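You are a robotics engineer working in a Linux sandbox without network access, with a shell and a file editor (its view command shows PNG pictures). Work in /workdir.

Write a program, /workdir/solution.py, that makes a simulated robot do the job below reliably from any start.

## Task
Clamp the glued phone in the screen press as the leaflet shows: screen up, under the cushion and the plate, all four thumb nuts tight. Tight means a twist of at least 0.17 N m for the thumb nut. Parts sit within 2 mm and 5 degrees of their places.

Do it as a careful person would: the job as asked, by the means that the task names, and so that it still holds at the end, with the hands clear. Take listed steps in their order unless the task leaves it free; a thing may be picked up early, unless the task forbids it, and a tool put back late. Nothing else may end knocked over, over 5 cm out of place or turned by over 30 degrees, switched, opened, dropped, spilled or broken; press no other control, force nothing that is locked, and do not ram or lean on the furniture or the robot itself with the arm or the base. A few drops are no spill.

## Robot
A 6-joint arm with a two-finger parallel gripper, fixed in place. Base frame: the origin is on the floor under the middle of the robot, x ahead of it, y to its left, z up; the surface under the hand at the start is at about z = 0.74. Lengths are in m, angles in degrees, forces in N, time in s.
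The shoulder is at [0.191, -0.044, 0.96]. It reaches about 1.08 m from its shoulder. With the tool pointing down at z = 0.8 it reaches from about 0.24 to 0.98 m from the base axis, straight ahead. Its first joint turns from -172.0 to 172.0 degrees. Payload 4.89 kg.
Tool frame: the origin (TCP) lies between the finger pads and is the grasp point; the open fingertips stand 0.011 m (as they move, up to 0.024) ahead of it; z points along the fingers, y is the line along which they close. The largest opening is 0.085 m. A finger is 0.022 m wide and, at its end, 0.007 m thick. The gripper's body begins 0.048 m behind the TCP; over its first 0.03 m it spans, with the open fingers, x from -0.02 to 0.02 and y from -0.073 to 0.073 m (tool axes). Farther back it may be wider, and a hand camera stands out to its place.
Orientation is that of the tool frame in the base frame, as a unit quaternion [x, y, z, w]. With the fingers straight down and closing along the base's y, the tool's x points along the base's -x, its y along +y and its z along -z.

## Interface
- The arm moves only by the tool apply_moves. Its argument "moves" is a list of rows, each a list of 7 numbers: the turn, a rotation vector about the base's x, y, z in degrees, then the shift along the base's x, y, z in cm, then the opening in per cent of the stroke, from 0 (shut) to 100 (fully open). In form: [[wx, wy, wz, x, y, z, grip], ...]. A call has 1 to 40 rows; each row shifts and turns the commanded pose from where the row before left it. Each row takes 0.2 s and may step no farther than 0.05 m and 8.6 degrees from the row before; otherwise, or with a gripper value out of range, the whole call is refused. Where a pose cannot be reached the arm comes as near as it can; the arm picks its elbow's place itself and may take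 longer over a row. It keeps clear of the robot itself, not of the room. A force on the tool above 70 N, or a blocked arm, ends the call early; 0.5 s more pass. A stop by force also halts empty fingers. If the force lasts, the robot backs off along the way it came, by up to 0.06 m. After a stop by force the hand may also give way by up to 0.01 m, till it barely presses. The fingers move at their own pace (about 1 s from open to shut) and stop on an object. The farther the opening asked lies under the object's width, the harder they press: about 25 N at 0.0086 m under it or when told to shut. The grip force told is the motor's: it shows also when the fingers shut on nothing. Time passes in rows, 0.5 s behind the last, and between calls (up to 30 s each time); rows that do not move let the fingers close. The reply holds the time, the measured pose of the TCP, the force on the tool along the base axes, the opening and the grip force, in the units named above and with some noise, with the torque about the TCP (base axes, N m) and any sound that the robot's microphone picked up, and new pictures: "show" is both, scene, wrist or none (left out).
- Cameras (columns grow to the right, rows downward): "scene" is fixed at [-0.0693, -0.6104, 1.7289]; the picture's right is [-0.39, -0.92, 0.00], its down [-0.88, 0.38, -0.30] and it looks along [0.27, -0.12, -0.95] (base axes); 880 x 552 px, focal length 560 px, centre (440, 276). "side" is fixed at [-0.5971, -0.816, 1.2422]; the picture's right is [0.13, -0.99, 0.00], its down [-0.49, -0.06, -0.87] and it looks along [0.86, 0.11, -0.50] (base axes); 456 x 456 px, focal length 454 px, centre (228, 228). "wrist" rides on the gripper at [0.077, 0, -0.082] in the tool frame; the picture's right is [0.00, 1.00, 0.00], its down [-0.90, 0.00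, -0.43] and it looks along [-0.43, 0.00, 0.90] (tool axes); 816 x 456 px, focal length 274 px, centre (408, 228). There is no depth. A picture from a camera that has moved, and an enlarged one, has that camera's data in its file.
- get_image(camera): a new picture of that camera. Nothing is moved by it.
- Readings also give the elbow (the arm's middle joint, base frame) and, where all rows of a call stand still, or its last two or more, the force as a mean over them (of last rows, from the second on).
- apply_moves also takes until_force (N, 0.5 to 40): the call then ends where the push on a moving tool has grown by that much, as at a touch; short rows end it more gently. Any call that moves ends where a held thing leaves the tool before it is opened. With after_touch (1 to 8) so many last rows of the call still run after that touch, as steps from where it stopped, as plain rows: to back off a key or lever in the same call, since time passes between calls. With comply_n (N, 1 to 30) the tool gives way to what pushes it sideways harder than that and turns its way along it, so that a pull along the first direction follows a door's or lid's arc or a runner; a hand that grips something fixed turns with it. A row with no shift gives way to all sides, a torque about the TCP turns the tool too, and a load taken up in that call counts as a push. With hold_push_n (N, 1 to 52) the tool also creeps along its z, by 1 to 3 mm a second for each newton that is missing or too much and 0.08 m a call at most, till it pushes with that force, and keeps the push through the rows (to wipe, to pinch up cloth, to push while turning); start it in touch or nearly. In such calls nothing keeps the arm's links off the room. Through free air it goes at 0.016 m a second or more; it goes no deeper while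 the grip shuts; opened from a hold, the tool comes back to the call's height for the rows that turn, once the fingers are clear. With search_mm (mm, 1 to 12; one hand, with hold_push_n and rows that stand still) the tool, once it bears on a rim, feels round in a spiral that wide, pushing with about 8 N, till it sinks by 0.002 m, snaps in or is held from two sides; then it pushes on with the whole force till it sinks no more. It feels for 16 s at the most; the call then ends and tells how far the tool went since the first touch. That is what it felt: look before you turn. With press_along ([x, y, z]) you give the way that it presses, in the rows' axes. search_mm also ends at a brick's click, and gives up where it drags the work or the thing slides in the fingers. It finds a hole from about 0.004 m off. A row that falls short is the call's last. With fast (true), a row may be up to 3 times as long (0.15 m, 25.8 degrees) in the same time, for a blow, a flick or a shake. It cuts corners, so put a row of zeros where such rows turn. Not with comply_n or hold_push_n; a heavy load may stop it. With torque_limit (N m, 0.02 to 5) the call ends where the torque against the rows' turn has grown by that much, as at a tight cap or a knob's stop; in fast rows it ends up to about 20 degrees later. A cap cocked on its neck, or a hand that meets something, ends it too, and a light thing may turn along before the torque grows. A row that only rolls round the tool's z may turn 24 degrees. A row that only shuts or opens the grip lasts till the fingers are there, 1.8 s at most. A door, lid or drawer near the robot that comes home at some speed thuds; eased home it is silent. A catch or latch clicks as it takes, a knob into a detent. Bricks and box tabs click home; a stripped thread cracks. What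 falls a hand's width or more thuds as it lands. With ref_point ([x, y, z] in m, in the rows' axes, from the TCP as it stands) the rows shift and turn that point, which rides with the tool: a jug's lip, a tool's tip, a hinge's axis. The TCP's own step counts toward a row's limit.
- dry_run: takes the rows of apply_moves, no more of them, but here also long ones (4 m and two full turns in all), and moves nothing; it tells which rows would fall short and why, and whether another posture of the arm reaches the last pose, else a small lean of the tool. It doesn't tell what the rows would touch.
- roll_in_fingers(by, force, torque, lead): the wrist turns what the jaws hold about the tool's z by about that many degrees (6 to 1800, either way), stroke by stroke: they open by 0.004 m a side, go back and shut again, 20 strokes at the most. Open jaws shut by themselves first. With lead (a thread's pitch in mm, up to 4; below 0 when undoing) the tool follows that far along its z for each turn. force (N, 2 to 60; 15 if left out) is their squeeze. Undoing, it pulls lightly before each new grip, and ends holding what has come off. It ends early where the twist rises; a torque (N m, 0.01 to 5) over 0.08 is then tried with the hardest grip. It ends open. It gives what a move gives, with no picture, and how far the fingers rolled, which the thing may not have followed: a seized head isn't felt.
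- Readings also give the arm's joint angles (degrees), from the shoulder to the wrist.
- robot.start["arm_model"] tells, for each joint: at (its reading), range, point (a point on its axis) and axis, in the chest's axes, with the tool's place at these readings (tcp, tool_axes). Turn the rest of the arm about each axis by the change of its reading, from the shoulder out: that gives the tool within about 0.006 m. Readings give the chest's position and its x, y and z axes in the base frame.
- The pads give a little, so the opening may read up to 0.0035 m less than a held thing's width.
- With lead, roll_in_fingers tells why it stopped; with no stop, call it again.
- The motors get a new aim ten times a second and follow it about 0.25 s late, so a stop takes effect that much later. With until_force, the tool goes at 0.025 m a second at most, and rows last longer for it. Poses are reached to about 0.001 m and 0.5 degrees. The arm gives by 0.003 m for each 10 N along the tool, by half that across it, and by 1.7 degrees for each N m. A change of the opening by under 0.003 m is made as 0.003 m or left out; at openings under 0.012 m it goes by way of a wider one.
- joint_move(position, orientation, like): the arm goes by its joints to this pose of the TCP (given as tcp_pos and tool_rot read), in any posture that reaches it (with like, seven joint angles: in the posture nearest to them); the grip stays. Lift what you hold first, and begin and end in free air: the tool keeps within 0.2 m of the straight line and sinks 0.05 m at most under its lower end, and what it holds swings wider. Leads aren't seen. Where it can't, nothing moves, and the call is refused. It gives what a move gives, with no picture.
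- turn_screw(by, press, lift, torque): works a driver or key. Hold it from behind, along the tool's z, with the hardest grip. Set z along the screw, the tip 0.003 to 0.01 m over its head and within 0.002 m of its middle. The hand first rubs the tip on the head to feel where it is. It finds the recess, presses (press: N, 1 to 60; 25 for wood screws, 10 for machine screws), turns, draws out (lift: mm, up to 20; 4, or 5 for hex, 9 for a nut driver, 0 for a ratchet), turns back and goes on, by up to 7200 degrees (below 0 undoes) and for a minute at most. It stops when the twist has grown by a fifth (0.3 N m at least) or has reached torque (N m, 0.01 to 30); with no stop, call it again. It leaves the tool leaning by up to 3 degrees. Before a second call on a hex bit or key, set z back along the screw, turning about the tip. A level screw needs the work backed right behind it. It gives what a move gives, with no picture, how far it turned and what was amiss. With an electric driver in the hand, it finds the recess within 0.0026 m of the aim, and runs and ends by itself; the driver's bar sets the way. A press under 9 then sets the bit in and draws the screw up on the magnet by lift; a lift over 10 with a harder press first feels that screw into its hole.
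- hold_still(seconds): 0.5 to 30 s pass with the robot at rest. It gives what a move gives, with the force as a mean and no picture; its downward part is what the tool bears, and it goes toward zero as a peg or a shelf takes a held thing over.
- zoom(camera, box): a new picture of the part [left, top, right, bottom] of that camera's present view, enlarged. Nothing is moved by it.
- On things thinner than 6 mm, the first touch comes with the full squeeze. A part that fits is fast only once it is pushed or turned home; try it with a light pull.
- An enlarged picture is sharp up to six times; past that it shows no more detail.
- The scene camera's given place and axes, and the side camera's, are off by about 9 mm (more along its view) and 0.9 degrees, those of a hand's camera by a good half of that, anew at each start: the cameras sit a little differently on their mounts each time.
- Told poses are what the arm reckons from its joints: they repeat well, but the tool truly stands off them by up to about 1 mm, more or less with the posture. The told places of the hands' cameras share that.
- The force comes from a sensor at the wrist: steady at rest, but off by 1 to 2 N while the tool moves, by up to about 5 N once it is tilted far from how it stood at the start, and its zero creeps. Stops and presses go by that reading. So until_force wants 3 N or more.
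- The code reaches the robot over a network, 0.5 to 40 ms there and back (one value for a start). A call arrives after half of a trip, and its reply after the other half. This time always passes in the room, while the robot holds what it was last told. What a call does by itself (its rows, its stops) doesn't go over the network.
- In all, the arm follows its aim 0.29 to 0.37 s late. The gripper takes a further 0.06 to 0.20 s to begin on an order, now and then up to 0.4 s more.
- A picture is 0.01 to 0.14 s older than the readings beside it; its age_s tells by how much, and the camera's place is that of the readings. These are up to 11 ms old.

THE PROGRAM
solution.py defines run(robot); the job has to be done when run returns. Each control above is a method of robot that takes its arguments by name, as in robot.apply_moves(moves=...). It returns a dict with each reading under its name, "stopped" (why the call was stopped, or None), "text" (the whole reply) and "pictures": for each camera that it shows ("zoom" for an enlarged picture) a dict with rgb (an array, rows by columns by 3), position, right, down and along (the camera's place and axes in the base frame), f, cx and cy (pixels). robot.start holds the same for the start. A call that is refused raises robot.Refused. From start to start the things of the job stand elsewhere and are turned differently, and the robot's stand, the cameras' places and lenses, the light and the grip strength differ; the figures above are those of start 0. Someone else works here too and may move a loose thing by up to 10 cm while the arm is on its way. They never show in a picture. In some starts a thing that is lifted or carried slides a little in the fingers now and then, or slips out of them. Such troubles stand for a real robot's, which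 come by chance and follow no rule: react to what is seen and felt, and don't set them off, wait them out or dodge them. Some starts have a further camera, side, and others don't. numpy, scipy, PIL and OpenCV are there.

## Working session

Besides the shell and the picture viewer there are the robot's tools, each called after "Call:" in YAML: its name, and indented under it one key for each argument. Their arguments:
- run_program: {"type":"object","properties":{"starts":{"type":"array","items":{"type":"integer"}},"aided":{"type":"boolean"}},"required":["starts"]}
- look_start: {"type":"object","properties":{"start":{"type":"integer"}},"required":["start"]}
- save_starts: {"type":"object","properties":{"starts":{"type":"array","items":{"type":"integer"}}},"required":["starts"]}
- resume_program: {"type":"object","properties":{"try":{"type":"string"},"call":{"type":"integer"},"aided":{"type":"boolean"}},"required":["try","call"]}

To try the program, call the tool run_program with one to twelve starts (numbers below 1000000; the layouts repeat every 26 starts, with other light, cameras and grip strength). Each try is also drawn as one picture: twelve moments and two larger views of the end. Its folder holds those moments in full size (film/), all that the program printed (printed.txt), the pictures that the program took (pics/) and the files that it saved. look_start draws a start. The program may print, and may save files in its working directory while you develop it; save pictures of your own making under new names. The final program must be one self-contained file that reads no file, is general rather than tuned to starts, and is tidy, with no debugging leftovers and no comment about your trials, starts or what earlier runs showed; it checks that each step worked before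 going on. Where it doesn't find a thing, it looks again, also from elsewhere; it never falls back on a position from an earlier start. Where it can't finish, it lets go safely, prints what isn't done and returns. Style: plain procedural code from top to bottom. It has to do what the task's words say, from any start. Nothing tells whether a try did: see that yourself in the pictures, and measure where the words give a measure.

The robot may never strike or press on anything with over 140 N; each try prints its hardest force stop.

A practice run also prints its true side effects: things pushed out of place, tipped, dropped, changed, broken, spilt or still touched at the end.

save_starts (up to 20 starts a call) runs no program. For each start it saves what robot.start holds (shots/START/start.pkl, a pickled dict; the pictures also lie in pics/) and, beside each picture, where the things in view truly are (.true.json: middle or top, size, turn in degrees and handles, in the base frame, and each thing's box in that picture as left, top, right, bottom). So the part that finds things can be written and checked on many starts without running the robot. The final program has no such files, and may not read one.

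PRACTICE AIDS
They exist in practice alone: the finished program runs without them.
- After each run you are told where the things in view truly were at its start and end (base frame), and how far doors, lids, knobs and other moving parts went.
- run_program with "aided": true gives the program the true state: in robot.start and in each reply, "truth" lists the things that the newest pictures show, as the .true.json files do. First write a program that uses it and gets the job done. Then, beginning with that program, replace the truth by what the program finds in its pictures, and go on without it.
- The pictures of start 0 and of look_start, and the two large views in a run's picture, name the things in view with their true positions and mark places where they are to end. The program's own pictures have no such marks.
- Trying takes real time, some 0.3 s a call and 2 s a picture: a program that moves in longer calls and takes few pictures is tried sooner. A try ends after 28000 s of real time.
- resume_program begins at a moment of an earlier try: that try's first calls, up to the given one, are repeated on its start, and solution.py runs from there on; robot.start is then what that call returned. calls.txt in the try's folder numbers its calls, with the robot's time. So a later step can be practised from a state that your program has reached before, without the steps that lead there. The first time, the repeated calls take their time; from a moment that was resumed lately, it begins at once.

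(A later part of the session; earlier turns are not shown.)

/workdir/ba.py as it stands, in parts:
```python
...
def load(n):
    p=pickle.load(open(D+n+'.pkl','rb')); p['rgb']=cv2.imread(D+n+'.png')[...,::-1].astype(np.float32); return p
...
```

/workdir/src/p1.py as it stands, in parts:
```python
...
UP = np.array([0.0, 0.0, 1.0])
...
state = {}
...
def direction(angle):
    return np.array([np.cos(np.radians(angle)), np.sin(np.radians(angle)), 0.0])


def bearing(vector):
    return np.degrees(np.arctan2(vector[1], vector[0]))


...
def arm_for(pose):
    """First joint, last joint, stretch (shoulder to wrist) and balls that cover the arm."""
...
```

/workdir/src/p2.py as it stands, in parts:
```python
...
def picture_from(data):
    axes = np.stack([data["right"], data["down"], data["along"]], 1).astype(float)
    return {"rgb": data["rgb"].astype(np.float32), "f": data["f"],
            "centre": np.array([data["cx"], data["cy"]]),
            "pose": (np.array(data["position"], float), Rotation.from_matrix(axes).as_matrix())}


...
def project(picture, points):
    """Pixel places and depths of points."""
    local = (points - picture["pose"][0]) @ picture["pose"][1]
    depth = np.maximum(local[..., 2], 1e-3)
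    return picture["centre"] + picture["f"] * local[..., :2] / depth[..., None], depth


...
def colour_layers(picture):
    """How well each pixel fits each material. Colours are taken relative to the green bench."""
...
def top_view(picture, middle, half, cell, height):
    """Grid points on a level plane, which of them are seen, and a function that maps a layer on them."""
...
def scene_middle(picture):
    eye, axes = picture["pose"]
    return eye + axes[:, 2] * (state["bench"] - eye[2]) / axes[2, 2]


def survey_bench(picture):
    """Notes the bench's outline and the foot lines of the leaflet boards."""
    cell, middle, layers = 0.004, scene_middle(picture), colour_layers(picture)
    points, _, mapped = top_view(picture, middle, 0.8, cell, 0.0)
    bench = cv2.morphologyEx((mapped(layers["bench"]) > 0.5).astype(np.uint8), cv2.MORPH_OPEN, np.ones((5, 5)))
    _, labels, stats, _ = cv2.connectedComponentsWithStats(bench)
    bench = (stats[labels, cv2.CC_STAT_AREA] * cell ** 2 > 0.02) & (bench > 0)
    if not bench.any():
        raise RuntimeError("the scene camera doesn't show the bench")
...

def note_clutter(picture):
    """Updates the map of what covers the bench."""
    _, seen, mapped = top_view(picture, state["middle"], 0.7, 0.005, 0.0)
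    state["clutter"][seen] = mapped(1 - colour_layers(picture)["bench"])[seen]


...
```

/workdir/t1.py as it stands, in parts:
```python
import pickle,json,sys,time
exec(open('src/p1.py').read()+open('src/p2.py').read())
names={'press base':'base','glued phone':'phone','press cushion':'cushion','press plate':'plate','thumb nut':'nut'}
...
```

View /workdir/start0/pics/000_scene.png

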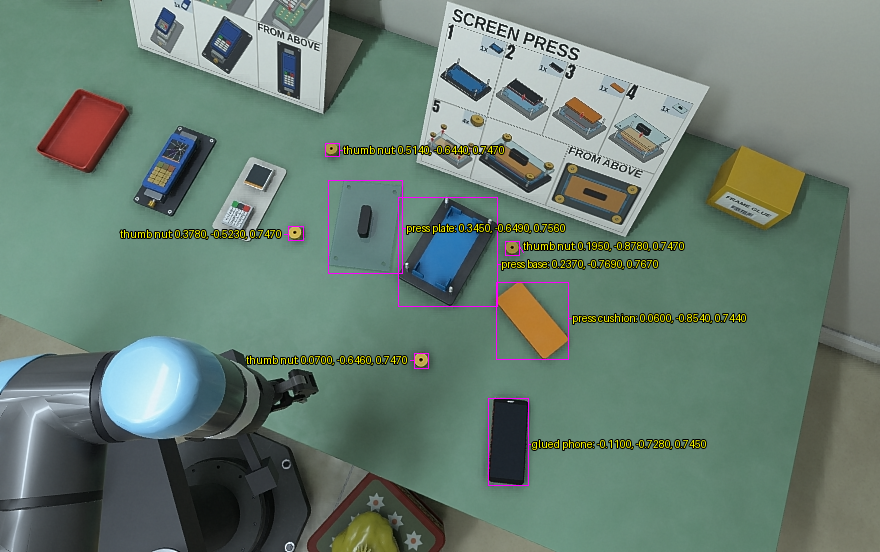

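```bash
cd /workdir && ls runs runs/004_start6 runs/005_start6 && python3 -c "
import pickle
s=pickle.load(open('shots/1/start.pkl','rb'))
for k,v in s.items():
    if k!='pictures': print(k, repr(v)[:1500])
for k,v in s['pictures'].items(): print(k,{a:b for a,b in v.items() if a!='rgb'})
"; cat survey.txt | head -40; cat survey2.py
```

```text
runs:
003_start0
004_start6
005_start6
006_start1
006_start21
007_start6

runs/004_start6:
base0.pkl
base0.png
base1.pkl
base1.png
base2.pkl
base2.png
base3.pkl
base3.png
base4.pkl
base4.png
base5.pkl
base5.png
base6.pkl
base6.png
base7.pkl
base7.png
calls.txt
cush0.pkl
cush0.png
cush1.pkl
cush1.png
cushside.pkl
cushside.png
film
film.png
nuts0.pkl
nuts0.png
nuts1.pkl
nuts1.png
nutside.pkl
nutside.png
phon0.pkl
phon0.png
phon1.pkl
phon1.png
phoneside.pkl
phoneside.png
pics
plat0.pkl
plat0.png
plat1.pkl
plat1.png
plateside.pkl
plateside.png
printed.txt
sideA.pkl
sideA.png
sideAz.pkl
sideAz.png
sideB.pkl
sideB.png
sideBz.pkl
sideBz.png
sideC.pkl
sideC.png
sideCz.pkl
sideCz.png
solution.py

runs/005_start6:
calls.txt
cush_held.pkl
cush_held.png
cush_in.pkl
cush_in.png
cush_over.pkl
cush_over.png
film
film.png
log.txt
nut_held.pkl
nut_held.png
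nut_over.pkl
nut_over.png
nut_roll0.pkl
nut_roll0.png
nut_roll1.pkl
nut_roll1.png
nut_roll2.pkl
nut_roll2.png
nut_search.pkl
nut_search.png
nut_touch.pkl
nut_touch.png
phone_held.pkl
phone_held.png
phone_in.pkl
phone_in.png
phone_over.pkl
phone_over.png
pics
plate_held.pkl
plate_held.png
plate_in.pkl
plate_in.png
plate_over.pkl
plate_over.png
plate_overz.pkl
plate_overz.png
printed.txt
solution.py
stopped None
text 'time_s: 0.0\ntcp_pos: [-0.1752, -0.3459, 1.0908]\ntool_rot: [-0.001, 1.0, 0.002, 0.003]\ncontact_force: [0.0, 0.0, 0.0]\ntorque: [0.0, 0.0, 0.0]\ngripper_width: 0.0851\ngripper_force: 0.0\njoint angles: [74.2, -91.8, 0.0, 81.0, -10.5, 90.3, 74.2]\nelbow: [-0.062, -0.407, 0.9471]\nchest position: [0.0, -0.0, 0.9599]\nchest axes: [[1.0, 0.0004, 0.0], [-0.0004, 1.0, 0.0], [0.0, 0.0, 1.0]]'
time_s 0.0
tcp_pos [-0.1752, -0.3459, 1.0908]
tool_rot [-0.001, 1.0, 0.002, 0.003]
contact_force [0.0, 0.0, 0.0]
torque [0.0, 0.0, 0.0]
gripper_width 0.0851
gripper_force 0.0
joint angles [74.2, -91.8, 0.0, 81.0, -10.5, 90.3, 74.2]
elbow [-0.062, -0.407, 0.9471]
chest position [0.0, -0.0, 0.9599]
chest axes [[1.0, 0.0004, 0.0], [-0.0004, 1.0, 0.0], [0.0, 0.0, 1.0]]
arm_model {'at': [74.23, -91.75, 0.0, 81.02, -10.46, 90.31, 74.16], 'range': [[-170.0, 170.0], [-95.0, 112.0], [0.0, 0.0], [2.0, 164.0], [-66.0, 273.0], [-170.0, 170.0], [-175.0, 175.0]], 'point': [[0.06, 0.0, 0.0], [-0.0728, 0.0375, 0.0], [-0.0728, 0.0375, 0.0], [-0.0622, -0.4069, -0.013], [-0.0821, -0.4771, 0.3721], [-0.2043, -0.4426, 0.3721], [-0.1764, -0.3461, 0.2726]], 'axis': [[0.0, 0.0, 1.0], [-0.9623, 0.2719, 0.0], [0.0, 0.0, 0.0], [-0.9623, 0.2719, 0.0], [0.9623, -0.2719, 0.0], [-0.2719, -0.9623, -0.0047], [0.0065, 0.0031, -1.0]], 'slides': [False, False, False, False, False, False, False], 'tcp': [-0.1755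, -0.3456, 0.1306], 'tool_axes': [[-1.0, -0.0011, -0.0065], [-0.0011, 1.0, 0.0031], [0.0065, 0.0031, -1.0]]}
scene {'position': array([-0.1959, -0.6018,  1.7736]), 'right': array([-0.3938, -0.9192,  0.    ]), 'down': array([-0.8461,  0.3624, -0.3909]), 'along': array([ 0.3593, -0.1539, -0.9204]), 'f': 758.3, 'cx': 440.0, 'cy': 276.0, 'age_s': 0.026}
wrist {'position': array([-0.2526, -0.3458,  1.1711]), 'right': array([-0.0027,  1.    ,  0.0031]), 'down': array([0.9003, 0.0011, 0.4353]), 'along': array([ 0.4352,  0.0039, -0.9003]), 'f': 273.8, 'cx': 408.0, 'cy': 228.0, 'age_s': 0.039}
side {'position': array([0.5093, 0.4673, 1.3028]), 'right': array([-0.9244,  0.3815,  0.    ]), 'down': array([ 0.1299,  0.3148, -0.9402]), 'along': array([-0.3587, -0.8691, -0.3405]), 'f': 585.5, 'cx': 228.0, 'cy': 228.0, 'age_s': 0.031}
0 [0.0533, -0.4357, 1.0005] [0.001, 1.0, 0.0, 0.0] [-108.7, -7.0, 0.0, 117.8, 110.8, 90.1, -108.7] sh [0.1907, -0.0443, 0.0] [0.0001, -0.0001, 0.96] cam [-0.0693 -0.6104  1.7289] 559.7 (552, 880, 3) ['scene', 'wrist', 'side'] 273.8 (456, 816, 3)
      press base [0.237, -0.769, 0.767] [0.18, 0.112, 0.053] 128.0 0
      glued phone [-0.11, -0.728, 0.745] [0.136, 0.059, 0.01] -29.0 0
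      press cushion [0.06, -0.854, 0.744] [0.136, 0.059, 0.009] 14.0 0
      press plate [0.345, -0.649, 0.756] [0.172, 0.112, 0.032] 150.0 0
      thumb nut [0.514, -0.644, 0.747] [0.025, 0.025, 0.015] -112.0 0
      thumb nut [0.378, -0.523, 0.747] [0.025, 0.025, 0.015] -102.0 0
      thumb nut [0.195, -0.878, 0.747] [0.025, 0.025, 0.015] 98.0 0
      thumb nut [0.07, -0.646, 0.747] [0.025, 0.025, 0.015] 103.0 0
1 [-0.1752, -0.3459, 1.0908] [-0.001, 1.0, 0.002, 0.003] [74.2, -91.8, 0.0, 81.0, -10.5, 90.3, 74.2] sh [-0.0728, 0.0375, 0.0] [0.0, -0.0, 0.9599] cam [-0.1959 -0.6018  1.7736] 758.3 (552, 880, 3) ['scene', 'wrist', 'side'] 273.8 (456, 816, 3)
      press base [0.111, -0.688, 0.767] [0.18, 0.112, 0.053] 65.0 0
      glued phone [-0.06, -0.835, 0.745] [0.136, 0.059, 0.01] -102.0 0
      press cushion [0.095, -0.94, 0.744] [0.136, 0.059, 0.009] -154.0 0
      press plate [0.221, -0.475, 0.756] [0.172, 0.112, 0.032] 173.0 0
      thumb nut [0.181, -0.821, 0.747] [0.025, 0.025, 0.015] 16.0 0
      thumb nut [0.341, -0.713, 0.747] [0.025, 0.025, 0.015] -130.0 0
      thumb nut [0.27, -0.819, 0.747] [0.025, 0.025, 0.015] 62.0 0
      thumb nut [0.312, -0.852, 0.747] [0.025, 0.025, 0.015] 48.0 0
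2 [0.449, -0.2943, 1.0343] [0.001, 1.0, 0.0, 0.0] [-53.1, -1.0, 0.0, 107.1, 106.0, 90.0, -52.9] sh [0.1703, 0.0829, 0.0] [0.0001, -0.0001, 0.9602] cam [ 0.687  -0.5464  1.7628] 587.4 (552, 880, 3) ['scene', 'wrist', 'side'] 273.8 (456, 816, 3)
      press base [0.608, -0.401, 0.767] [0.18, 0.112, 0.053] -1.0 0
      glued phone [0.502, -0.664, 0.745] [0.136, 0.059, 0.01] -113.0 0
      press cushion [0.657, -0.59, 0.744] [0.136, 0.059, 0.009] 114.0 0
      press plate [0.633, -0.217, 0.756] [0.172, 0.112, 0.032] -74.0 0
      thumb nut [0.75, -0.562, 0.747] [0.025, 0.025, 0.015] -49.0 0
      thumb nut [0.467, -0.461, 0.747] [0.025, 0.025, 0.015] -85.0 0
      thumb nut [0.781, -0.312, 0.747] [0.025, 0.025, 0.015] 113.0 0
      thumb nut [0.756, -0.109, 0.747] [0.025, 0.025, 0.015] -31.0 0
      new keypad [0.578, -0.04, 0.757] [0.041, 0.05, 0.009] -90.0 0
      small parts mat [0.62, -0.04, 0.746] [0.08, 0.16, 0.013] -90.0 0
      new screen [0.662, -0.04, 0.756] [0.041, 0.046, 0.005] -90.0 0
3 [0.0683, -0.4472, 1.0497] [0.0, 1.0, -0.002, 0.0] [-106.4, -7.5, 0.0, 110.8, 103.4, 89.9, -106.4] sh [0.1924, -0.039, 0.0] [-0.0001, -0.0002, 0.9598] cam [ 0.2749 -0.3651  1.7761] 661.6 (552, 880, 3) ['scene', 'wrist', 'side'] 273.8 (456, 816, 3)
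      press base [0.459, -0.523, 0.767] [0.18, 0.112, 0.053] -35.0 0
      glued phone [0.468, -0.725, 0.745] [0.136, 0.059, 0.01] -168.0 0
      press cushion [0.712, -0.612, 0.744] [0.136, 0.059, 0.009] 133.0 0
      press plate [0.56, -0.235, 0.756] [0.172, 0.112, 0.032] -175.0 0
      thumb nut [0.765, -0.51, 0.747] [0.025, 0.025, 0.015] -58.0 0
      thumb nut [0.786, -0.269, 0.747] [0.025, 0.025, 0.015] 159.0 0
      thumb nut [0.701, -0.381, 0.747] [0.025, 0.025, 0.015] -100.0 0
      thumb nut [0.553, -0.39, 0.747] [0.025, 0.025, 0.015] 112.0 0
4 [0.4719, -0.1227, 1.0549] [0.001, 1.0, 0.0, 0.0] [-34.8, -10.2, 0.0, 112.2, 102.0, 90.0, -34.7] sh [0.1387, 0.1134, 0.0] [0.0, -0.0001, 0.96] cam [ 0.6097 -0.0626  1.8578] 727.8 (552, 880, 3) ['scene', 'wrist', 'side'] 273.8 (456, 816, 3)
import pickle,json,numpy as np,cv2
sizes=set()
for i in range(40):
    s=pickle.load(open(f'shots/{i}/start.pkl','rb'))
    th={}
    for cam in ('scene','side','wrist'):
        try: t=json.load(open(f'shots/{i}/pics/000_{cam}.true.json'))
        except: continue
        for x in t['things']: th[(x['name'],tuple(x['centre']))]=x
    o=[]
    ax=np.array(s['arm_model']['point'][0][:2])
    for (n,c),x in th.items():
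        if n.split()[0] in('press','glued','thumb'):
            sizes.add((n,tuple(x['size']),tuple(x['foot_top_z']),x['tilt']))
            d=np.array(c[:2])-ax
            o.append(f"{n.split()[1][:3]} {np.hypot(*d):.3f}@{np.degrees(np.arctan2(d[1],d[0])):.0f}" + (f"/{(x['yaw']-np.degrees(np.arctan2(d[1],d[0]))+90)%180-90:.0f}" if 'nut' not in n else ''))
    P=np.array(s['arm_model']['point'])
    print(i,ax,len(s['pictures']),' '.join(o))
print(sizes)
```

```bash
cd /workdir && python3 survey2.py | head -27 | cut -c1-170; python3 - <<'E'
import pickle
for i in range(26):
    s=pickle.load(open(f'shots/{i}/start.pkl','rb')); print(i,s['joint angles'],s['tcp_pos'],end=' | ' if i%2==0 else '\n')
E
```

```text
0 [0.06 0.  ] 3 bas 0.789@-77/25 pho 0.748@-103/74 cus 0.854@-90/-76 pla 0.709@-66/36 nut 0.788@-55 nut 0.612@-59 nut 0.888@-81 nut 0.646@-89
1 [0.06 0.  ] 3 bas 0.690@-86/-29 pho 0.844@-98/-4 cus 0.941@-88/-66 pla 0.502@-71/64 nut 0.830@-82 nut 0.766@-68 nut 0.845@-76 nut 0.888@-74
2 [0.06 0.  ] 3 bas 0.679@-36/35 pho 0.798@-56/-57 cus 0.839@-45/-21 pla 0.613@-21/-53 nut 0.890@-39 nut 0.615@-49 nut 0.786@-23 nut 0.704@-9
3 [0.06 0.  ] 3 bas 0.658@-53/18 pho 0.832@-61/73 cus 0.894@-43/-4 pla 0.552@-25/30 nut 0.870@-36 nut 0.774@-20 nut 0.746@-31 nut 0.629@-38
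4 [0.06 0.  ] 3 bas 0.626@5/33 pho 0.814@19/56 cus 0.945@-2/-3 pla 0.595@27/4 nut 0.865@41 nut 0.834@9 nut 0.758@31 nut 0.859@2
5 [0.06 0.  ] 3 bas 0.765@-40/16 pho 0.877@-55/-22 cus 0.918@-46/46 pla 0.572@-29/44 nut 0.617@-13 nut 0.571@-17 nut 0.660@-52 nut 0.819@-21
6 [0.06 0.  ] 3 bas 0.606@-52/10 pho 0.777@-60/90 cus 0.890@-45/-34 pla 0.534@-25/-19 nut 0.737@-36 nut 0.747@-45 nut 0.711@-26 nut 0.681@-23
7 [0.06 0.  ] 3 bas 0.715@-40/49 pho 0.762@-61/59 cus 0.870@-46/-47 pla 0.581@-23/54 nut 0.805@-12 nut 0.806@-29 nut 0.686@-12 nut 0.586@-50
8 [0.06 0.  ] 3 bas 0.792@-69/11 pho 0.821@-100/-69 cus 0.868@-88/29 pla 0.650@-85/-88 nut 0.783@-78 nut 0.715@-57 nut 0.915@-76 nut 0.864@-81
9 [0.06 0.  ] 3 bas 0.714@5/-50 pho 0.834@-14/-54 cus 0.858@9/-1 pla 0.579@28/-75 nut 0.735@37 nut 0.781@21 nut 0.592@-3 nut 0.523@-3
10 [0.06 0.  ] 3 bas 0.758@-1/-3 pho 0.482@-7/-31 cus 0.851@-16/34 pla 1.004@-1/20 nut 0.746@-11 nut 0.997@-10 nut 0.818@-8 nut 0.634@-7
11 [0.06 0.  ] 3 bas 0.720@11/14 pho 0.535@28/-22 cus 0.544@5/79 pla 1.022@15/42 nut 0.877@-7 nut 0.626@1 nut 0.791@-6 nut 1.027@3
12 [0.06 0.  ] 3 bas 0.539@-28/-54 pho 0.833@-23/12 cus 0.757@-35/17 pla 0.821@-7/65 nut 0.718@-23 nut 0.653@-15 nut 0.924@0 nut 0.952@-12
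13 [0.06 0.  ] 3 bas 0.710@-42/10 pho 0.881@-33/-35 cus 0.861@-51/24 pla 0.627@-24/-53 nut 0.774@-23 nut 0.823@-26 nut 0.811@-17 nut 0.752@-20
14 [0.06 0.  ] 3 bas 0.574@44/-37 pho 0.426@24/-46 cus 0.587@22/-79 pla 0.726@60/-70 nut 0.834@51 nut 0.735@25 nut 0.773@41 nut 0.694@32
15 [0.06 0.  ] 3 bas 0.564@44/-42 pho 0.578@23/-58 cus 0.731@20/58 pla 0.790@45/42 nut 0.840@39 nut 0.959@42 nut 0.815@35 nut 0.700@36
16 [0.06 0.  ] 3 bas 0.665@-59/-36 pho 0.891@-39/-51 cus 0.933@-55/0 pla 0.693@-32/-87 nut 0.740@-46 nut 0.867@-31 nut 0.676@-48 nut 0.798@-24
17 [0.06 0.  ] 3 bas 0.699@-40/-50 pho 0.758@-57/41 cus 0.931@-44/-25 pla 0.624@-20/-70 nut 0.513@-30 nut 0.551@-41 nut 0.796@-26 nut 0.730@-29
18 [0.06 0.  ] 3 bas 0.653@49/23 pho 0.882@57/-38 cus 1.009@44/76 pla 0.601@68/-74 nut 0.721@81 nut 0.785@73 nut 0.812@67 nut 0.898@48
19 [0.06 0.  ] 3 bas 0.762@41/62 pho 0.453@36/89 cus 0.711@21/39 pla 0.797@62/-51 nut 0.853@34 nut 0.961@55 nut 0.843@50 nut 0.634@33
20 [0.06 0.  ] 3 bas 0.745@-45/44 pho 0.867@-57/30 cus 0.975@-45/-89 pla 0.446@-24/5 nut 0.607@-30 nut 0.726@-16 nut 0.512@-43 nut 0.861@-38
21 [0.06 0.  ] 3 bas 0.904@-55/-73 pho 0.942@-39/-62 cus 0.686@-47/16 pla 0.771@-25/37 nut 0.675@-36 nut 0.789@-11 nut 0.829@-14 nut 0.658@-15
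22 [0.06 0.  ] 3 bas 0.706@-37/31 pho 0.788@-46/42 cus 0.963@-48/-6 pla 0.440@-30/25 nut 0.738@-11 nut 0.875@-37 nut 0.653@-15 nut 0.533@-39
23 [0.06 0.  ] 3 bas 0.668@-39/80 pho 0.787@-55/-41 cus 0.989@-46/8 pla 0.440@-22/76 nut 0.712@-20 nut 0.864@-44 nut 0.674@-15 nut 0.743@-11
24 [0.06 0.  ] 3 bas 0.778@-84/-51 pho 0.751@-98/-22 cus 0.879@-93/55 pla 0.576@-70/-1 nut 0.868@-79 nut 0.774@-57 nut 0.737@-66 nut 0.685@-88
25 [0.06 0.  ] 3 bas 0.679@35/55 pho 0.439@25/-44 cus 0.666@18/-63 pla 0.802@54/-2 nut 0.877@41 nut 0.754@27 nut 0.650@50 nut 0.833@43
26 [0.06 0.  ] 3 bas 0.789@-77/25 pho 0.748@-103/74 cus 0.854@-90/-76 pla 0.709@-66/36 nut 0.788@-55 nut 0.612@-59 nut 0.888@-81 nut 0.646@-89
0 [-108.7, -7.0, 0.0, 117.8, 110.8, 90.1, -108.7] [0.0533, -0.4357, 1.0005] | 1 [74.2, -91.8, 0.0, 81.0, -10.5, 90.3, 74.2] [-0.1752, -0.3459, 1.0908]
2 [-53.1, -1.0, 0.0, 107.1, 106.0, 90.0, -52.9] [0.449, -0.2943, 1.0343] | 3 [-106.4, -7.5, 0.0, 110.8, 103.4, 89.9, -106.4] [0.0683, -0.4472, 1.0497]
4 [-34.8, -10.2, 0.0, 112.2, 102.0, 90.0, -34.7] [0.4719, -0.1227, 1.0549] | 5 [-54.7, 12.7, 0.0, 92.1, 104.7, 90.0, -54.6] [0.4997, -0.3897, 1.032]
6 [-88.3, -9.1, 0.0, 120.7, 111.5, 89.8, -88.2] [0.2063, -0.3932, 0.9939] | 7 [2.1, 8.6, 0.0, 101.7, 110.2, 90.1, 2.1] [0.5853, 0.153, 1.0021]
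8 [75.6, -91.8, 0.0, 81.3, -10.4, 90.0, 75.6] [-0.1686, -0.3497, 1.0906] | 9 [-39.4, -1.0, 0.0, 102.9, 101.9, 90.0, -39.3] [0.5126, -0.1984, 1.0622]
10 [-56.9, -0.7, 0.0, 104.0, 103.3, 90.1, -56.9] [0.4318, -0.3259, 1.0523] | 11 [5.1, 9.0, 0.0, 89.1, 98.2, 90.0, 5.0] [0.601, 0.1823, 1.082]
12 [-63.6, -2.2, 0.0, 113.3, 111.2, 90.0, -63.7] [0.3797, -0.3433, 1.0014] | 13 [-77.0, 17.3, 0.0, 91.9, 109.2, 90.1, -77.0] [0.3248, -0.551, 0.9946]
14 [52.7, 17.4, 0.0, 93.6, 111.0, 90.0, 52.7] [0.3127, 0.5529, 0.9832] | 15 [53.0, 2.2, 0.0, 96.1, 98.3, 90.0, 53.0] [0.2566, 0.4835, 1.0862]
16 [-36.6, 12.8, 0.0, 93.8, 106.6, 90.0, -36.6] [0.5975, -0.2319, 1.0207] | 17 [-91.6, -1.0, 0.0, 106.0, 105.0, 90.0, -91.6] [0.1809, -0.4747, 1.0416]
18 [62.7, 5.7, 0.0, 105.8, 111.5, 90.0, 62.7] [0.1736, 0.5118, 0.9974] | 19 [-30.6, -11.6, 0.0, 111.0, 99.5, 90.0, -30.6] [0.4741, -0.0892, 1.0699]
20 [-91.6, -8.2, 0.0, 116.7, 108.5, 90.0, -91.5] [0.1829, -0.4144, 1.0143] | 21 [-28.5, 3.4, 0.0, 100.3, 103.7, 90.0, -28.5] [0.5688, -0.1234, 1.0495]
22 [-94.4, 7.8, 0.0, 96.6, 104.3, 90.0, -94.3] [0.1524, -0.5458, 1.0419] | 23 [-67.0, 4.9, 0.0, 108.4, 113.4, 90.0, -67.1] [0.3768, -0.4047, 0.9863]
24 [-83.0, -12.7, 0.0, 114.2, 101.5, 90.0, -82.9] [0.2406, -0.3712, 1.0542] | 25 [-18.0, 0.4, 0.0, 99.3, 99.6, 89.9, -18.0] [0.5668, -0.0236, 1.077]
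```

```bash
cd /workdir && cat > t2.py <<'E'
import pickle,json,sys,time
exec(open('src/p1.py').read()+open('src/p2.py').read())
L=[]
for i in map(int,sys.argv[1:]):
    s=pickle.load(open(f'shots/{i}/start.pkl','rb'))
    state.update(bench=.74,hub=np.array([.06,0,.96]),done=[],boards=[])
    pic=picture_from(s['pictures']['scene']); tp=(np.array(s['tcp_pos']),Rotation.from_quat(s['tool_rot']).as_matrix())
    pic['arm']=arm_for(tp)[3]
    survey_bench(pic)
    im=s['pictures']['scene']['rgb'][...,::-1].copy()
    la=colour_layers(pic); im[la['white']>.5]=(0,200,255)
    im[la['bench']>.5]=im[la['bench']>.5]*.6
    for foot,al,l,fa in state['boards']:
        sl=(UP*.866-fa*.5)*.306
        u=project(pic,np.array([foot,foot+al*l,foot+al*l+sl,foot+sl]))[0].astype(np.int32); cv2.polylines(im,[u],True,(255,0,255),3)
    cv2.putText(im,str(i),(10,40),0,1.5,(0,0,255),3); L.append(cv2.resize(im,(440,276),interpolation=cv2.INTER_AREA))
    print(i,[round(b[2],2) for b in state['boards']],end='; ')
while len(L)%3: L.append(L[0]*0)
cv2.imwrite('v/a.jpg',np.vstack([np.hstack(L[i:i+3]) for i in range(0,len(L),3)]))
E
python3 t2.py 16 1 17 23 25 27 11 8 21
```

```text
16 [np.float64(0.11)]; 1 [np.float64(0.44)]; 17 [np.float64(0.45)]; 23 [np.float64(0.44)]; 25 [np.float64(0.44), np.float64(0.23)]; 27 [np.float64(0.43), np.float64(0.39), np.float64(0.23), np.float64(0.24), np.float64(0.14)]; 11 [np.float64(0.44), np.float64(0.28), np.float64(0.21)]; 8 [np.float64(0.44), np.float64(0.39)]; 21 [np.float64(0.44), np.float64(0.22), np.float64(0.21)]; 
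```

View /workdir/v/a.jpg

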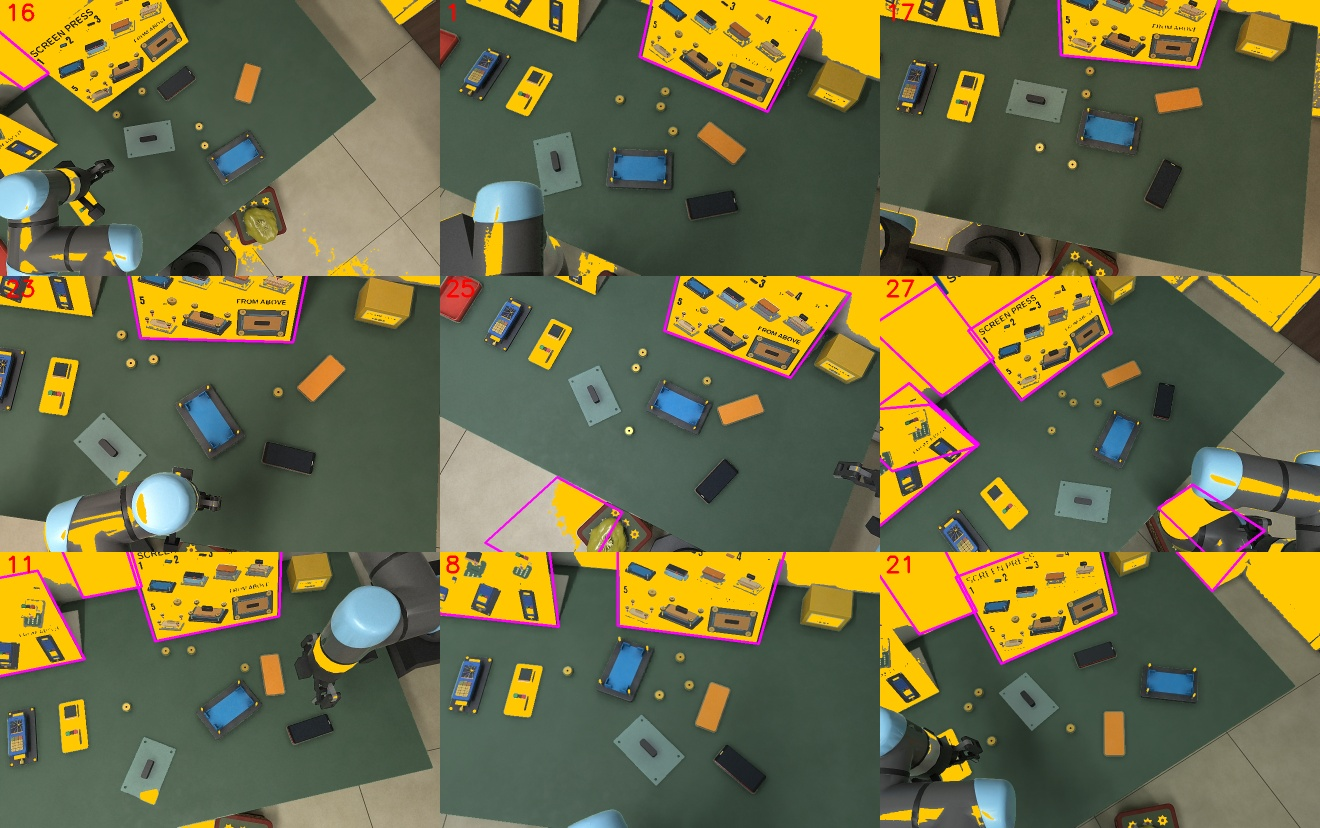

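```bash
cd /workdir && python3 - <<'E'
s=open('src/p2.py').read()
a=s.index('def survey_bench'); b=s.index('def note_clutter')
new='''def longest_run(points, cell):
    """The longest unbroken straight run among the points: their indices in order, and its direction."""
    run, way = [], None
    for angle in range(180):
        along, across = points @ direction(angle), points @ direction(angle + 90)
        counts, levels = np.histogram(across, np.arange(across.min(), across.max() + 3 * cell, cell))
        line = np.flatnonzero(np.abs(across - levels[np.argmax(counts[1:] + counts[:-1]) + 1]) < 1.3 * cell)
        line = line[np.argsort(along[line])]
        piece = max(np.split(line, np.flatnonzero(np.diff(along[line]) > 0.06) + 1), key=len)
        if len(piece) > len(run):
            run, way = piece, direction(angle)
    return run, way


def survey_bench(picture):
    """Notes the bench's outline and the foot lines of the leaflet boards that face the work."""
    cell, middle, layers = 0.004, scene_middle(picture), colour_layers(picture)
    points, seen, mapped = top_view(picture, middle, 0.8, cell, 0.0)
    bench = cv2.morphologyEx((mapped(layers["bench"]) > 0.5).astype(np.uint8), cv2.MORPH_OPEN, np.ones((5, 5)))
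    _, labels, stats, _ = cv2.connectedComponentsWithStats(bench)
    bench = (stats[labels, cv2.CC_STAT_AREA] * cell ** 2 > 0.02) & (bench > 0)
    if not bench.any():
        raise RuntimeError("the scene camera doesn't show the bench")
    state["outline"] = cv2.convexHull(points[bench][:, :2].astype(np.float32))
    white = cv2.morphologyEx((mapped(layers["white"]) > 0.5).astype(np.uint8), cv2.MORPH_CLOSE, np.ones((5, 5)))
    border = (white > cv2.erode(white, np.ones((3, 3)))) & (cv2.dilate(bench.astype(np.uint8), np.ones((9, 9))) > 0)
    left, boards = points[border], []
    while len(left) > 25:
        run, along = longest_run(left, cell)
        if len(run) < 22:
            break
        foot, facing = left[run[0]], np.cross(UP, along)
        length = (left[run[-1]] - foot) @ along
        facing *= np.sign((state["hub"] - foot) @ facing)
        foot = foot + facing * np.mean((left[run] - foot) @ facing)
        u, v = np.meshgrid(np.linspace(0.1, 0.9, 20) * length, np.linspace(0.01, 0.16, 16))
        face = (foot + u[..., None] * along - v[..., None] * facing - points[0, 0]) / cell
        paper, shown = (map_coordinates(image.astype(float), [face[..., 1], face[..., 0]], order=0)
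                        for image in (white, seen))
        if paper[:8].sum() > 0.4 * shown[:8].sum() and paper[8:].sum() >= 0.2 * shown[8:].sum() and \\
                (state["hub"] - foot) @ facing > 0.4 and (not boards or facing @ boards[0][3] > 0.85):
            boards.append((foot - 0.01 * along, along, length + 0.02, facing))
        left = np.delete(left, run, 0)
    state["boards"] = boards


'''
open('src/p2.py','w').write(s[:a]+new+s[b:])
s=open('t2.py').read()
s=s.replace("print(i,[round(b[2],2) for b in state['boards']],end='; ')","print(i,[(round(float(b[2]),2),round(float(bearing(b[3]))),round(float((state['hub']-b[0])@b[3]),2)) for b in state['boards']])")
open('t2.py','w').write(s)
E
python3 t2.py $(seq 0 39); python3 t2.py 16 1 17 23 25 27
```

```text
0 [(0.45, 135, 0.86), (0.45, 135, 0.83), (0.14, 132, 1.11), (0.09, 127, 1.23), (0.08, 128, 0.55)]
1 [(0.45, 134, 0.87), (0.44, 130, 0.91)]
2 [(0.44, -179, 0.78), (0.45, -179, 0.76), (0.22, 178, 1.03)]
3 [(0.44, 176, 0.81), (0.28, -179, 0.78), (0.16, 176, 1.02)]
4 [(0.44, -133, 0.84), (0.41, -135, 0.85), (0.17, -137, 1.09), (0.1, -141, 1.18), (0.08, -141, 0.54)]
5 [(0.45, -176, 0.74), (0.45, 180, 0.78), (0.3, 179, 1.02)]
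6 [(0.45, 177, 0.81), (0.41, 179, 0.79), (0.13, 175, 1.03)]
7 [(0.45, -174, 0.69), (0.22, 178, 1.01), (0.13, 175, 0.77)]
8 [(0.44, 133, 0.88), (0.39, 134, 0.85), (0.15, 131, 1.1), (0.09, 132, 1.14), (0.08, 131, 0.55)]
9 [(0.44, -138, 0.83), (0.42, -135, 0.8), (0.17, -136, 1.04), (0.11, -141, 0.99), (0.08, -138, 0.5)]
10 [(0.27, 161, 0.66)]
11 [(0.25, 163, 0.49)]
12 [(0.45, 134, 0.88), (0.3, 134, 0.85), (0.13, 129, 1.03), (0.08, 128, 0.46)]
13 [(0.44, -179, 0.84), (0.1, 176, 1.11)]
14 [(0.44, 168, 0.67), (0.34, 178, 0.76), (0.25, 177, 0.98)]
15 [(0.44, -176, 0.8), (0.27, 178, 0.99), (0.15, 179, 0.76)]
16 [(0.25, 106, 0.49)]
17 [(0.45, -175, 0.76), (0.43, -179, 0.82), (0.12, 175, 1.14)]
18 [(0.44, -87, 0.83), (0.22, -91, 0.85), (0.18, -89, 1.09), (0.15, -97, 1.22)]
19 [(0.44, -174, 0.81), (0.21, 180, 0.77), (0.18, 180, 1.02), (0.14, 175, 1.02)]
20 [(0.44, 180, 0.73), (0.26, 180, 0.76), (0.15, 180, 0.99), (0.1, 174, 1.0)]
21 [(0.44, 177, 0.88), (0.21, 177, 1.12)]
22 [(0.44, -177, 0.76), (0.32, -179, 0.76), (0.13, 177, 1.07)]
23 [(0.44, -174, 0.71), (0.29, 178, 0.78), (0.1, 175, 1.1)]
24 [(0.44, 145, 0.74), (0.24, 136, 0.84), (0.15, 132, 1.08), (0.08, 128, 0.54)]
25 [(0.44, -176, 0.78), (0.16, 177, 0.72)]
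26 [(0.46, 134, 0.88), (0.45, 135, 0.85), (0.14, 129, 1.13)]
27 [(0.43, 131, 0.87), (0.39, 134, 0.83), (0.23, 133, 1.06)]
28 [(0.44, -178, 0.76), (0.22, 180, 0.78)]
29 [(0.44, 176, 0.81), (0.36, -179, 0.78), (0.14, 176, 1.02)]
30 [(0.45, -135, 0.85), (0.44, -132, 0.85), (0.19, -137, 1.09), (0.09, -140, 1.18)]
31 [(0.45, -176, 0.76), (0.26, 178, 1.05), (0.24, 180, 0.8), (0.09, 173, 0.5)]
32 [(0.44, 177, 0.81), (0.26, 178, 0.78), (0.13, 173, 1.14)]
33 [(0.44, -174, 0.71), (0.27, 180, 0.77), (0.14, 176, 1.02)]
34 [(0.44, 134, 0.88), (0.43, 135, 0.85), (0.08, 132, 0.55)]
35 [(0.44, -138, 0.84), (0.22, -134, 0.83), (0.11, -141, 1.15), (0.11, -140, 1.07)]
36 [(0.27, 173, 0.65)]
37 [(0.25, 166, 0.5)]
38 [(0.45, 136, 0.91), (0.42, 135, 0.87), (0.09, 136, 1.13), (0.09, 127, 1.01), (0.09, 131, 0.51)]
39 [(0.44, 180, 0.84), (0.2, 179, 1.08), (0.09, 178, 0.84)]
16 [(0.25, 106, 0.49)]
1 [(0.45, 134, 0.87), (0.44, 130, 0.91)]
17 [(0.45, -175, 0.76), (0.43, -179, 0.82), (0.12, 175, 1.14)]
23 [(0.44, -174, 0.71), (0.29, 178, 0.78), (0.1, 175, 1.1)]
25 [(0.44, -176, 0.78), (0.16, 177, 0.72)]
27 [(0.43, 131, 0.87), (0.39, 134, 0.83), (0.23, 133, 1.06)]
```

```bash
cd /workdir && sed 's/^        if paper\[:8\].sum() > 0.4/        print("  run",len(run),round(length,2),round(bearing(facing)),round((state["hub"]-foot)@facing,2),paper[:8].sum(),shown[:8].sum(),paper[8:].sum(),shown[8:].sum())\n&/' src/p2.py > /tmp/p2d.py && sed 's#src/p2.py#/tmp/p2d.py#' t2.py > /tmp/t2d.py && python3 /tmp/t2d.py 10 11 16 36
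```

```text
  run 115 0.41 84 0.24 76.0 160.0 149.0 160.0
  run 98 0.37 90 0.32 120.0 160.0 125.0 160.0
  run 81 0.25 161 0.66 93.0 160.0 111.0 160.0
  run 51 0.19 -179 1.0 0.0 160.0 22.0 160.0
  run 43 0.15 180 1.23 0.0 160.0 6.0 160.0
  run 41 0.15 177 1.16 119.0 160.0 0.0 160.0
  run 24 0.07 159 0.68 0.0 160.0 60.0 160.0
  run 23 0.08 82 0.48 160.0 160.0 160.0 160.0
  run 23 0.08 82 0.39 160.0 160.0 160.0 160.0
10 [(0.27, 161, 0.66)]
  run 110 0.42 90 0.13 76.0 160.0 142.0 160.0
  run 71 0.23 163 0.49 80.0 160.0 102.0 160.0
  run 68 0.26 90 0.12 121.0 160.0 124.0 160.0
  run 60 0.21 -172 0.85 0.0 160.0 0.0 160.0
  run 49 0.19 90 0.35 160.0 160.0 151.0 151.0
  run 41 0.15 177 1.22 0.0 160.0 4.0 160.0
  run 41 0.15 180 1.15 116.0 160.0 0.0 160.0
  run 34 0.08 -90 0.46 6.0 6.0 0.0 0.0
  run 27 0.08 162 0.5 3.0 160.0 67.0 160.0
11 [(0.25, 163, 0.49)]
  run 110 0.42 180 0.78 64.0 160.0 149.0 160.0
  run 71 0.23 106 0.49 124.0 160.0 134.0 160.0
  run 50 0.17 80 0.55 0.0 146.0 0.0 101.0
  run 26 0.09 177 1.02 160.0 160.0 160.0 160.0
16 [(0.25, 106, 0.49)]
  run 118 0.43 84 0.29 73.0 160.0 141.0 160.0
  run 104 0.4 90 0.37 128.0 156.0 55.0 74.0
  run 72 0.25 173 0.65 98.0 160.0 96.0 160.0
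  run 59 0.19 -167 0.92 0.0 160.0 19.0 160.0
  run 57 0.2 -90 0.23 156.0 160.0 83.0 94.0
  run 44 0.16 -179 1.17 121.0 160.0 0.0 160.0
  run 45 0.16 180 1.25 0.0 160.0 8.0 160.0
  run 22 0.08 90 0.62 160.0 160.0 160.0 160.0
36 [(0.27, 173, 0.65)]
```

```bash
cd /workdir && python3 - <<'E'
s=open('src/p2.py').read()
a=s.index('        facing *= np.sign((state["hub"] - foot) @ facing)'); b=s.index('        left = np.delete(left, run, 0)')
new='''        foot = foot + facing * np.mean((left[run] - foot) @ facing)
        u, v = np.meshgrid(np.linspace(0.1, 0.9, 20) * length, np.linspace(0.01, 0.16, 16))

        def behind(image, way):
            cells = (foot + u[..., None] * along - v[..., None] * way - points[0, 0]) / cell
            return map_coordinates(image.astype(float), [cells[..., 1], cells[..., 0]], order=0).sum()

        if behind(bench, facing) > behind(bench, -facing):
            facing = -facing
        in_line = not boards or (facing @ boards[0][3] > 0.85 and (foot - boards[0][0]) @ boards[0][3] < 0.17)
        if in_line and behind(white, facing) > 0.3 * behind(seen, facing):
            boards.append((foot - 0.01 * along, along, length + 0.02, facing))
'''
open('src/p2.py','w').write(s[:a]+new+s[b:])
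E
python3 t2.py $(seq 0 39); python3 t2.py 16 1 10 11 25 27
```

```text
0 [(0.45, 135, 0.86), (0.45, 135, 0.83), (0.22, 134, 0.86), (0.14, 132, 1.11), (0.09, 127, 1.23)]
1 [(0.45, 134, 0.87), (0.44, 130, 0.91), (0.21, 129, 0.94)]
2 [(0.44, -179, 0.78), (0.45, -179, 0.76), (0.22, 178, 1.03), (0.18, 180, 0.78)]
3 [(0.44, 176, 0.81), (0.28, -179, 0.78), (0.16, 176, 1.02)]
4 [(0.44, -133, 0.84), (0.41, -135, 0.85), (0.22, -133, 0.86), (0.17, -137, 1.09), (0.1, -141, 1.18)]
5 [(0.45, -176, 0.74), (0.45, 180, 0.78), (0.3, 179, 1.02), (0.15, -174, 0.72), (0.15, 179, 0.9)]
6 [(0.45, 177, 0.81), (0.41, 179, 0.79), (0.13, 175, 1.03)]
7 [(0.45, -174, 0.69), (0.22, 178, 1.01), (0.13, 175, 0.77), (0.15, -174, 0.7)]
8 [(0.44, 133, 0.88), (0.39, 134, 0.85), (0.15, 131, 1.1), (0.14, 130, 0.93), (0.09, 132, 1.14)]
9 [(0.44, -138, 0.83), (0.42, -135, 0.8), (0.23, -138, 0.84), (0.17, -136, 1.04), (0.11, -141, 0.99)]
10 [(0.43, 84, 0.24), (0.39, 90, 0.32), (0.1, 82, 0.48), (0.1, 82, 0.39)]
11 [(0.44, 90, 0.13), (0.28, 90, 0.12), (0.21, 90, 0.35)]
12 [(0.45, 134, 0.88), (0.3, 134, 0.85), (0.23, 134, 0.9), (0.13, 129, 1.03)]
13 [(0.44, -179, 0.84), (0.1, 176, 1.11)]
14 [(0.44, 168, 0.67), (0.34, 178, 0.76), (0.25, 177, 0.98)]
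15 [(0.44, -176, 0.8), (0.27, 178, 0.99), (0.15, 179, 0.76)]
16 [(0.44, 180, 0.78), (0.11, 177, 1.02)]
17 [(0.45, -175, 0.76), (0.43, -179, 0.82), (0.12, 175, 1.14)]
18 [(0.44, -87, 0.83), (0.22, -91, 0.85), (0.18, -89, 1.09), (0.15, -97, 1.22)]
19 [(0.44, -174, 0.81), (0.21, 180, 0.77), (0.18, 180, 1.02), (0.14, 175, 1.02)]
20 [(0.44, 180, 0.73), (0.26, 180, 0.76), (0.15, 180, 0.99), (0.1, 174, 1.0)]
21 [(0.44, 177, 0.88), (0.21, 177, 1.12)]
22 [(0.44, -177, 0.76), (0.32, -179, 0.76), (0.13, 177, 1.07)]
23 [(0.44, -174, 0.71), (0.29, 178, 0.78), (0.1, 175, 1.1)]
24 [(0.44, 145, 0.74), (0.24, 136, 0.84), (0.23, 145, 0.75), (0.15, 132, 1.08), (0.11, 130, 1.02)]
25 [(0.44, -176, 0.78), (0.16, 177, 0.72)]
26 [(0.46, 134, 0.88), (0.45, 135, 0.85), (0.23, 134, 0.87), (0.14, 129, 1.13)]
27 [(0.43, 131, 0.87), (0.39, 134, 0.83), (0.23, 133, 1.06), (0.22, 130, 0.89)]
28 [(0.44, -178, 0.76), (0.22, 180, 0.78)]
29 [(0.44, 176, 0.81), (0.36, -179, 0.78), (0.14, 176, 1.02)]
30 [(0.45, -135, 0.85), (0.44, -132, 0.85), (0.19, -137, 1.09), (0.23, -132, 0.86), (0.09, -140, 1.18)]
31 [(0.45, -176, 0.76), (0.26, 178, 1.05), (0.24, 180, 0.8)]
32 [(0.44, 177, 0.81), (0.26, 178, 0.78), (0.13, 173, 1.14)]
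33 [(0.44, -174, 0.71), (0.27, 180, 0.77), (0.14, 176, 1.02), (0.12, 180, 0.88)]
34 [(0.44, 134, 0.88), (0.43, 135, 0.85), (0.22, 132, 0.91)]
35 [(0.44, -138, 0.84), (0.22, -134, 0.83), (0.11, -141, 1.15), (0.11, -140, 1.07)]
36 [(0.45, 84, 0.29), (0.42, 90, 0.37), (0.1, 90, 0.62)]
37 [(0.44, 90, 0.18), (0.26, 91, 0.18), (0.23, 89, 0.38)]
38 [(0.45, 136, 0.91), (0.42, 135, 0.87), (0.22, 135, 0.92), (0.09, 136, 1.13), (0.09, 127, 1.01)]
39 [(0.44, 180, 0.84), (0.2, 179, 1.08), (0.09, 178, 0.84)]
16 [(0.44, 180, 0.78), (0.11, 177, 1.02)]
1 [(0.45, 134, 0.87), (0.44, 130, 0.91), (0.21, 129, 0.94)]
10 [(0.43, 84, 0.24), (0.39, 90, 0.32), (0.1, 82, 0.48), (0.1, 82, 0.39)]
11 [(0.44, 90, 0.13), (0.28, 90, 0.12), (0.21, 90, 0.35)]
25 [(0.44, -176, 0.78), (0.16, 177, 0.72)]
27 [(0.43, 131, 0.87), (0.39, 134, 0.83), (0.23, 133, 1.06), (0.22, 130, 0.89)]
```

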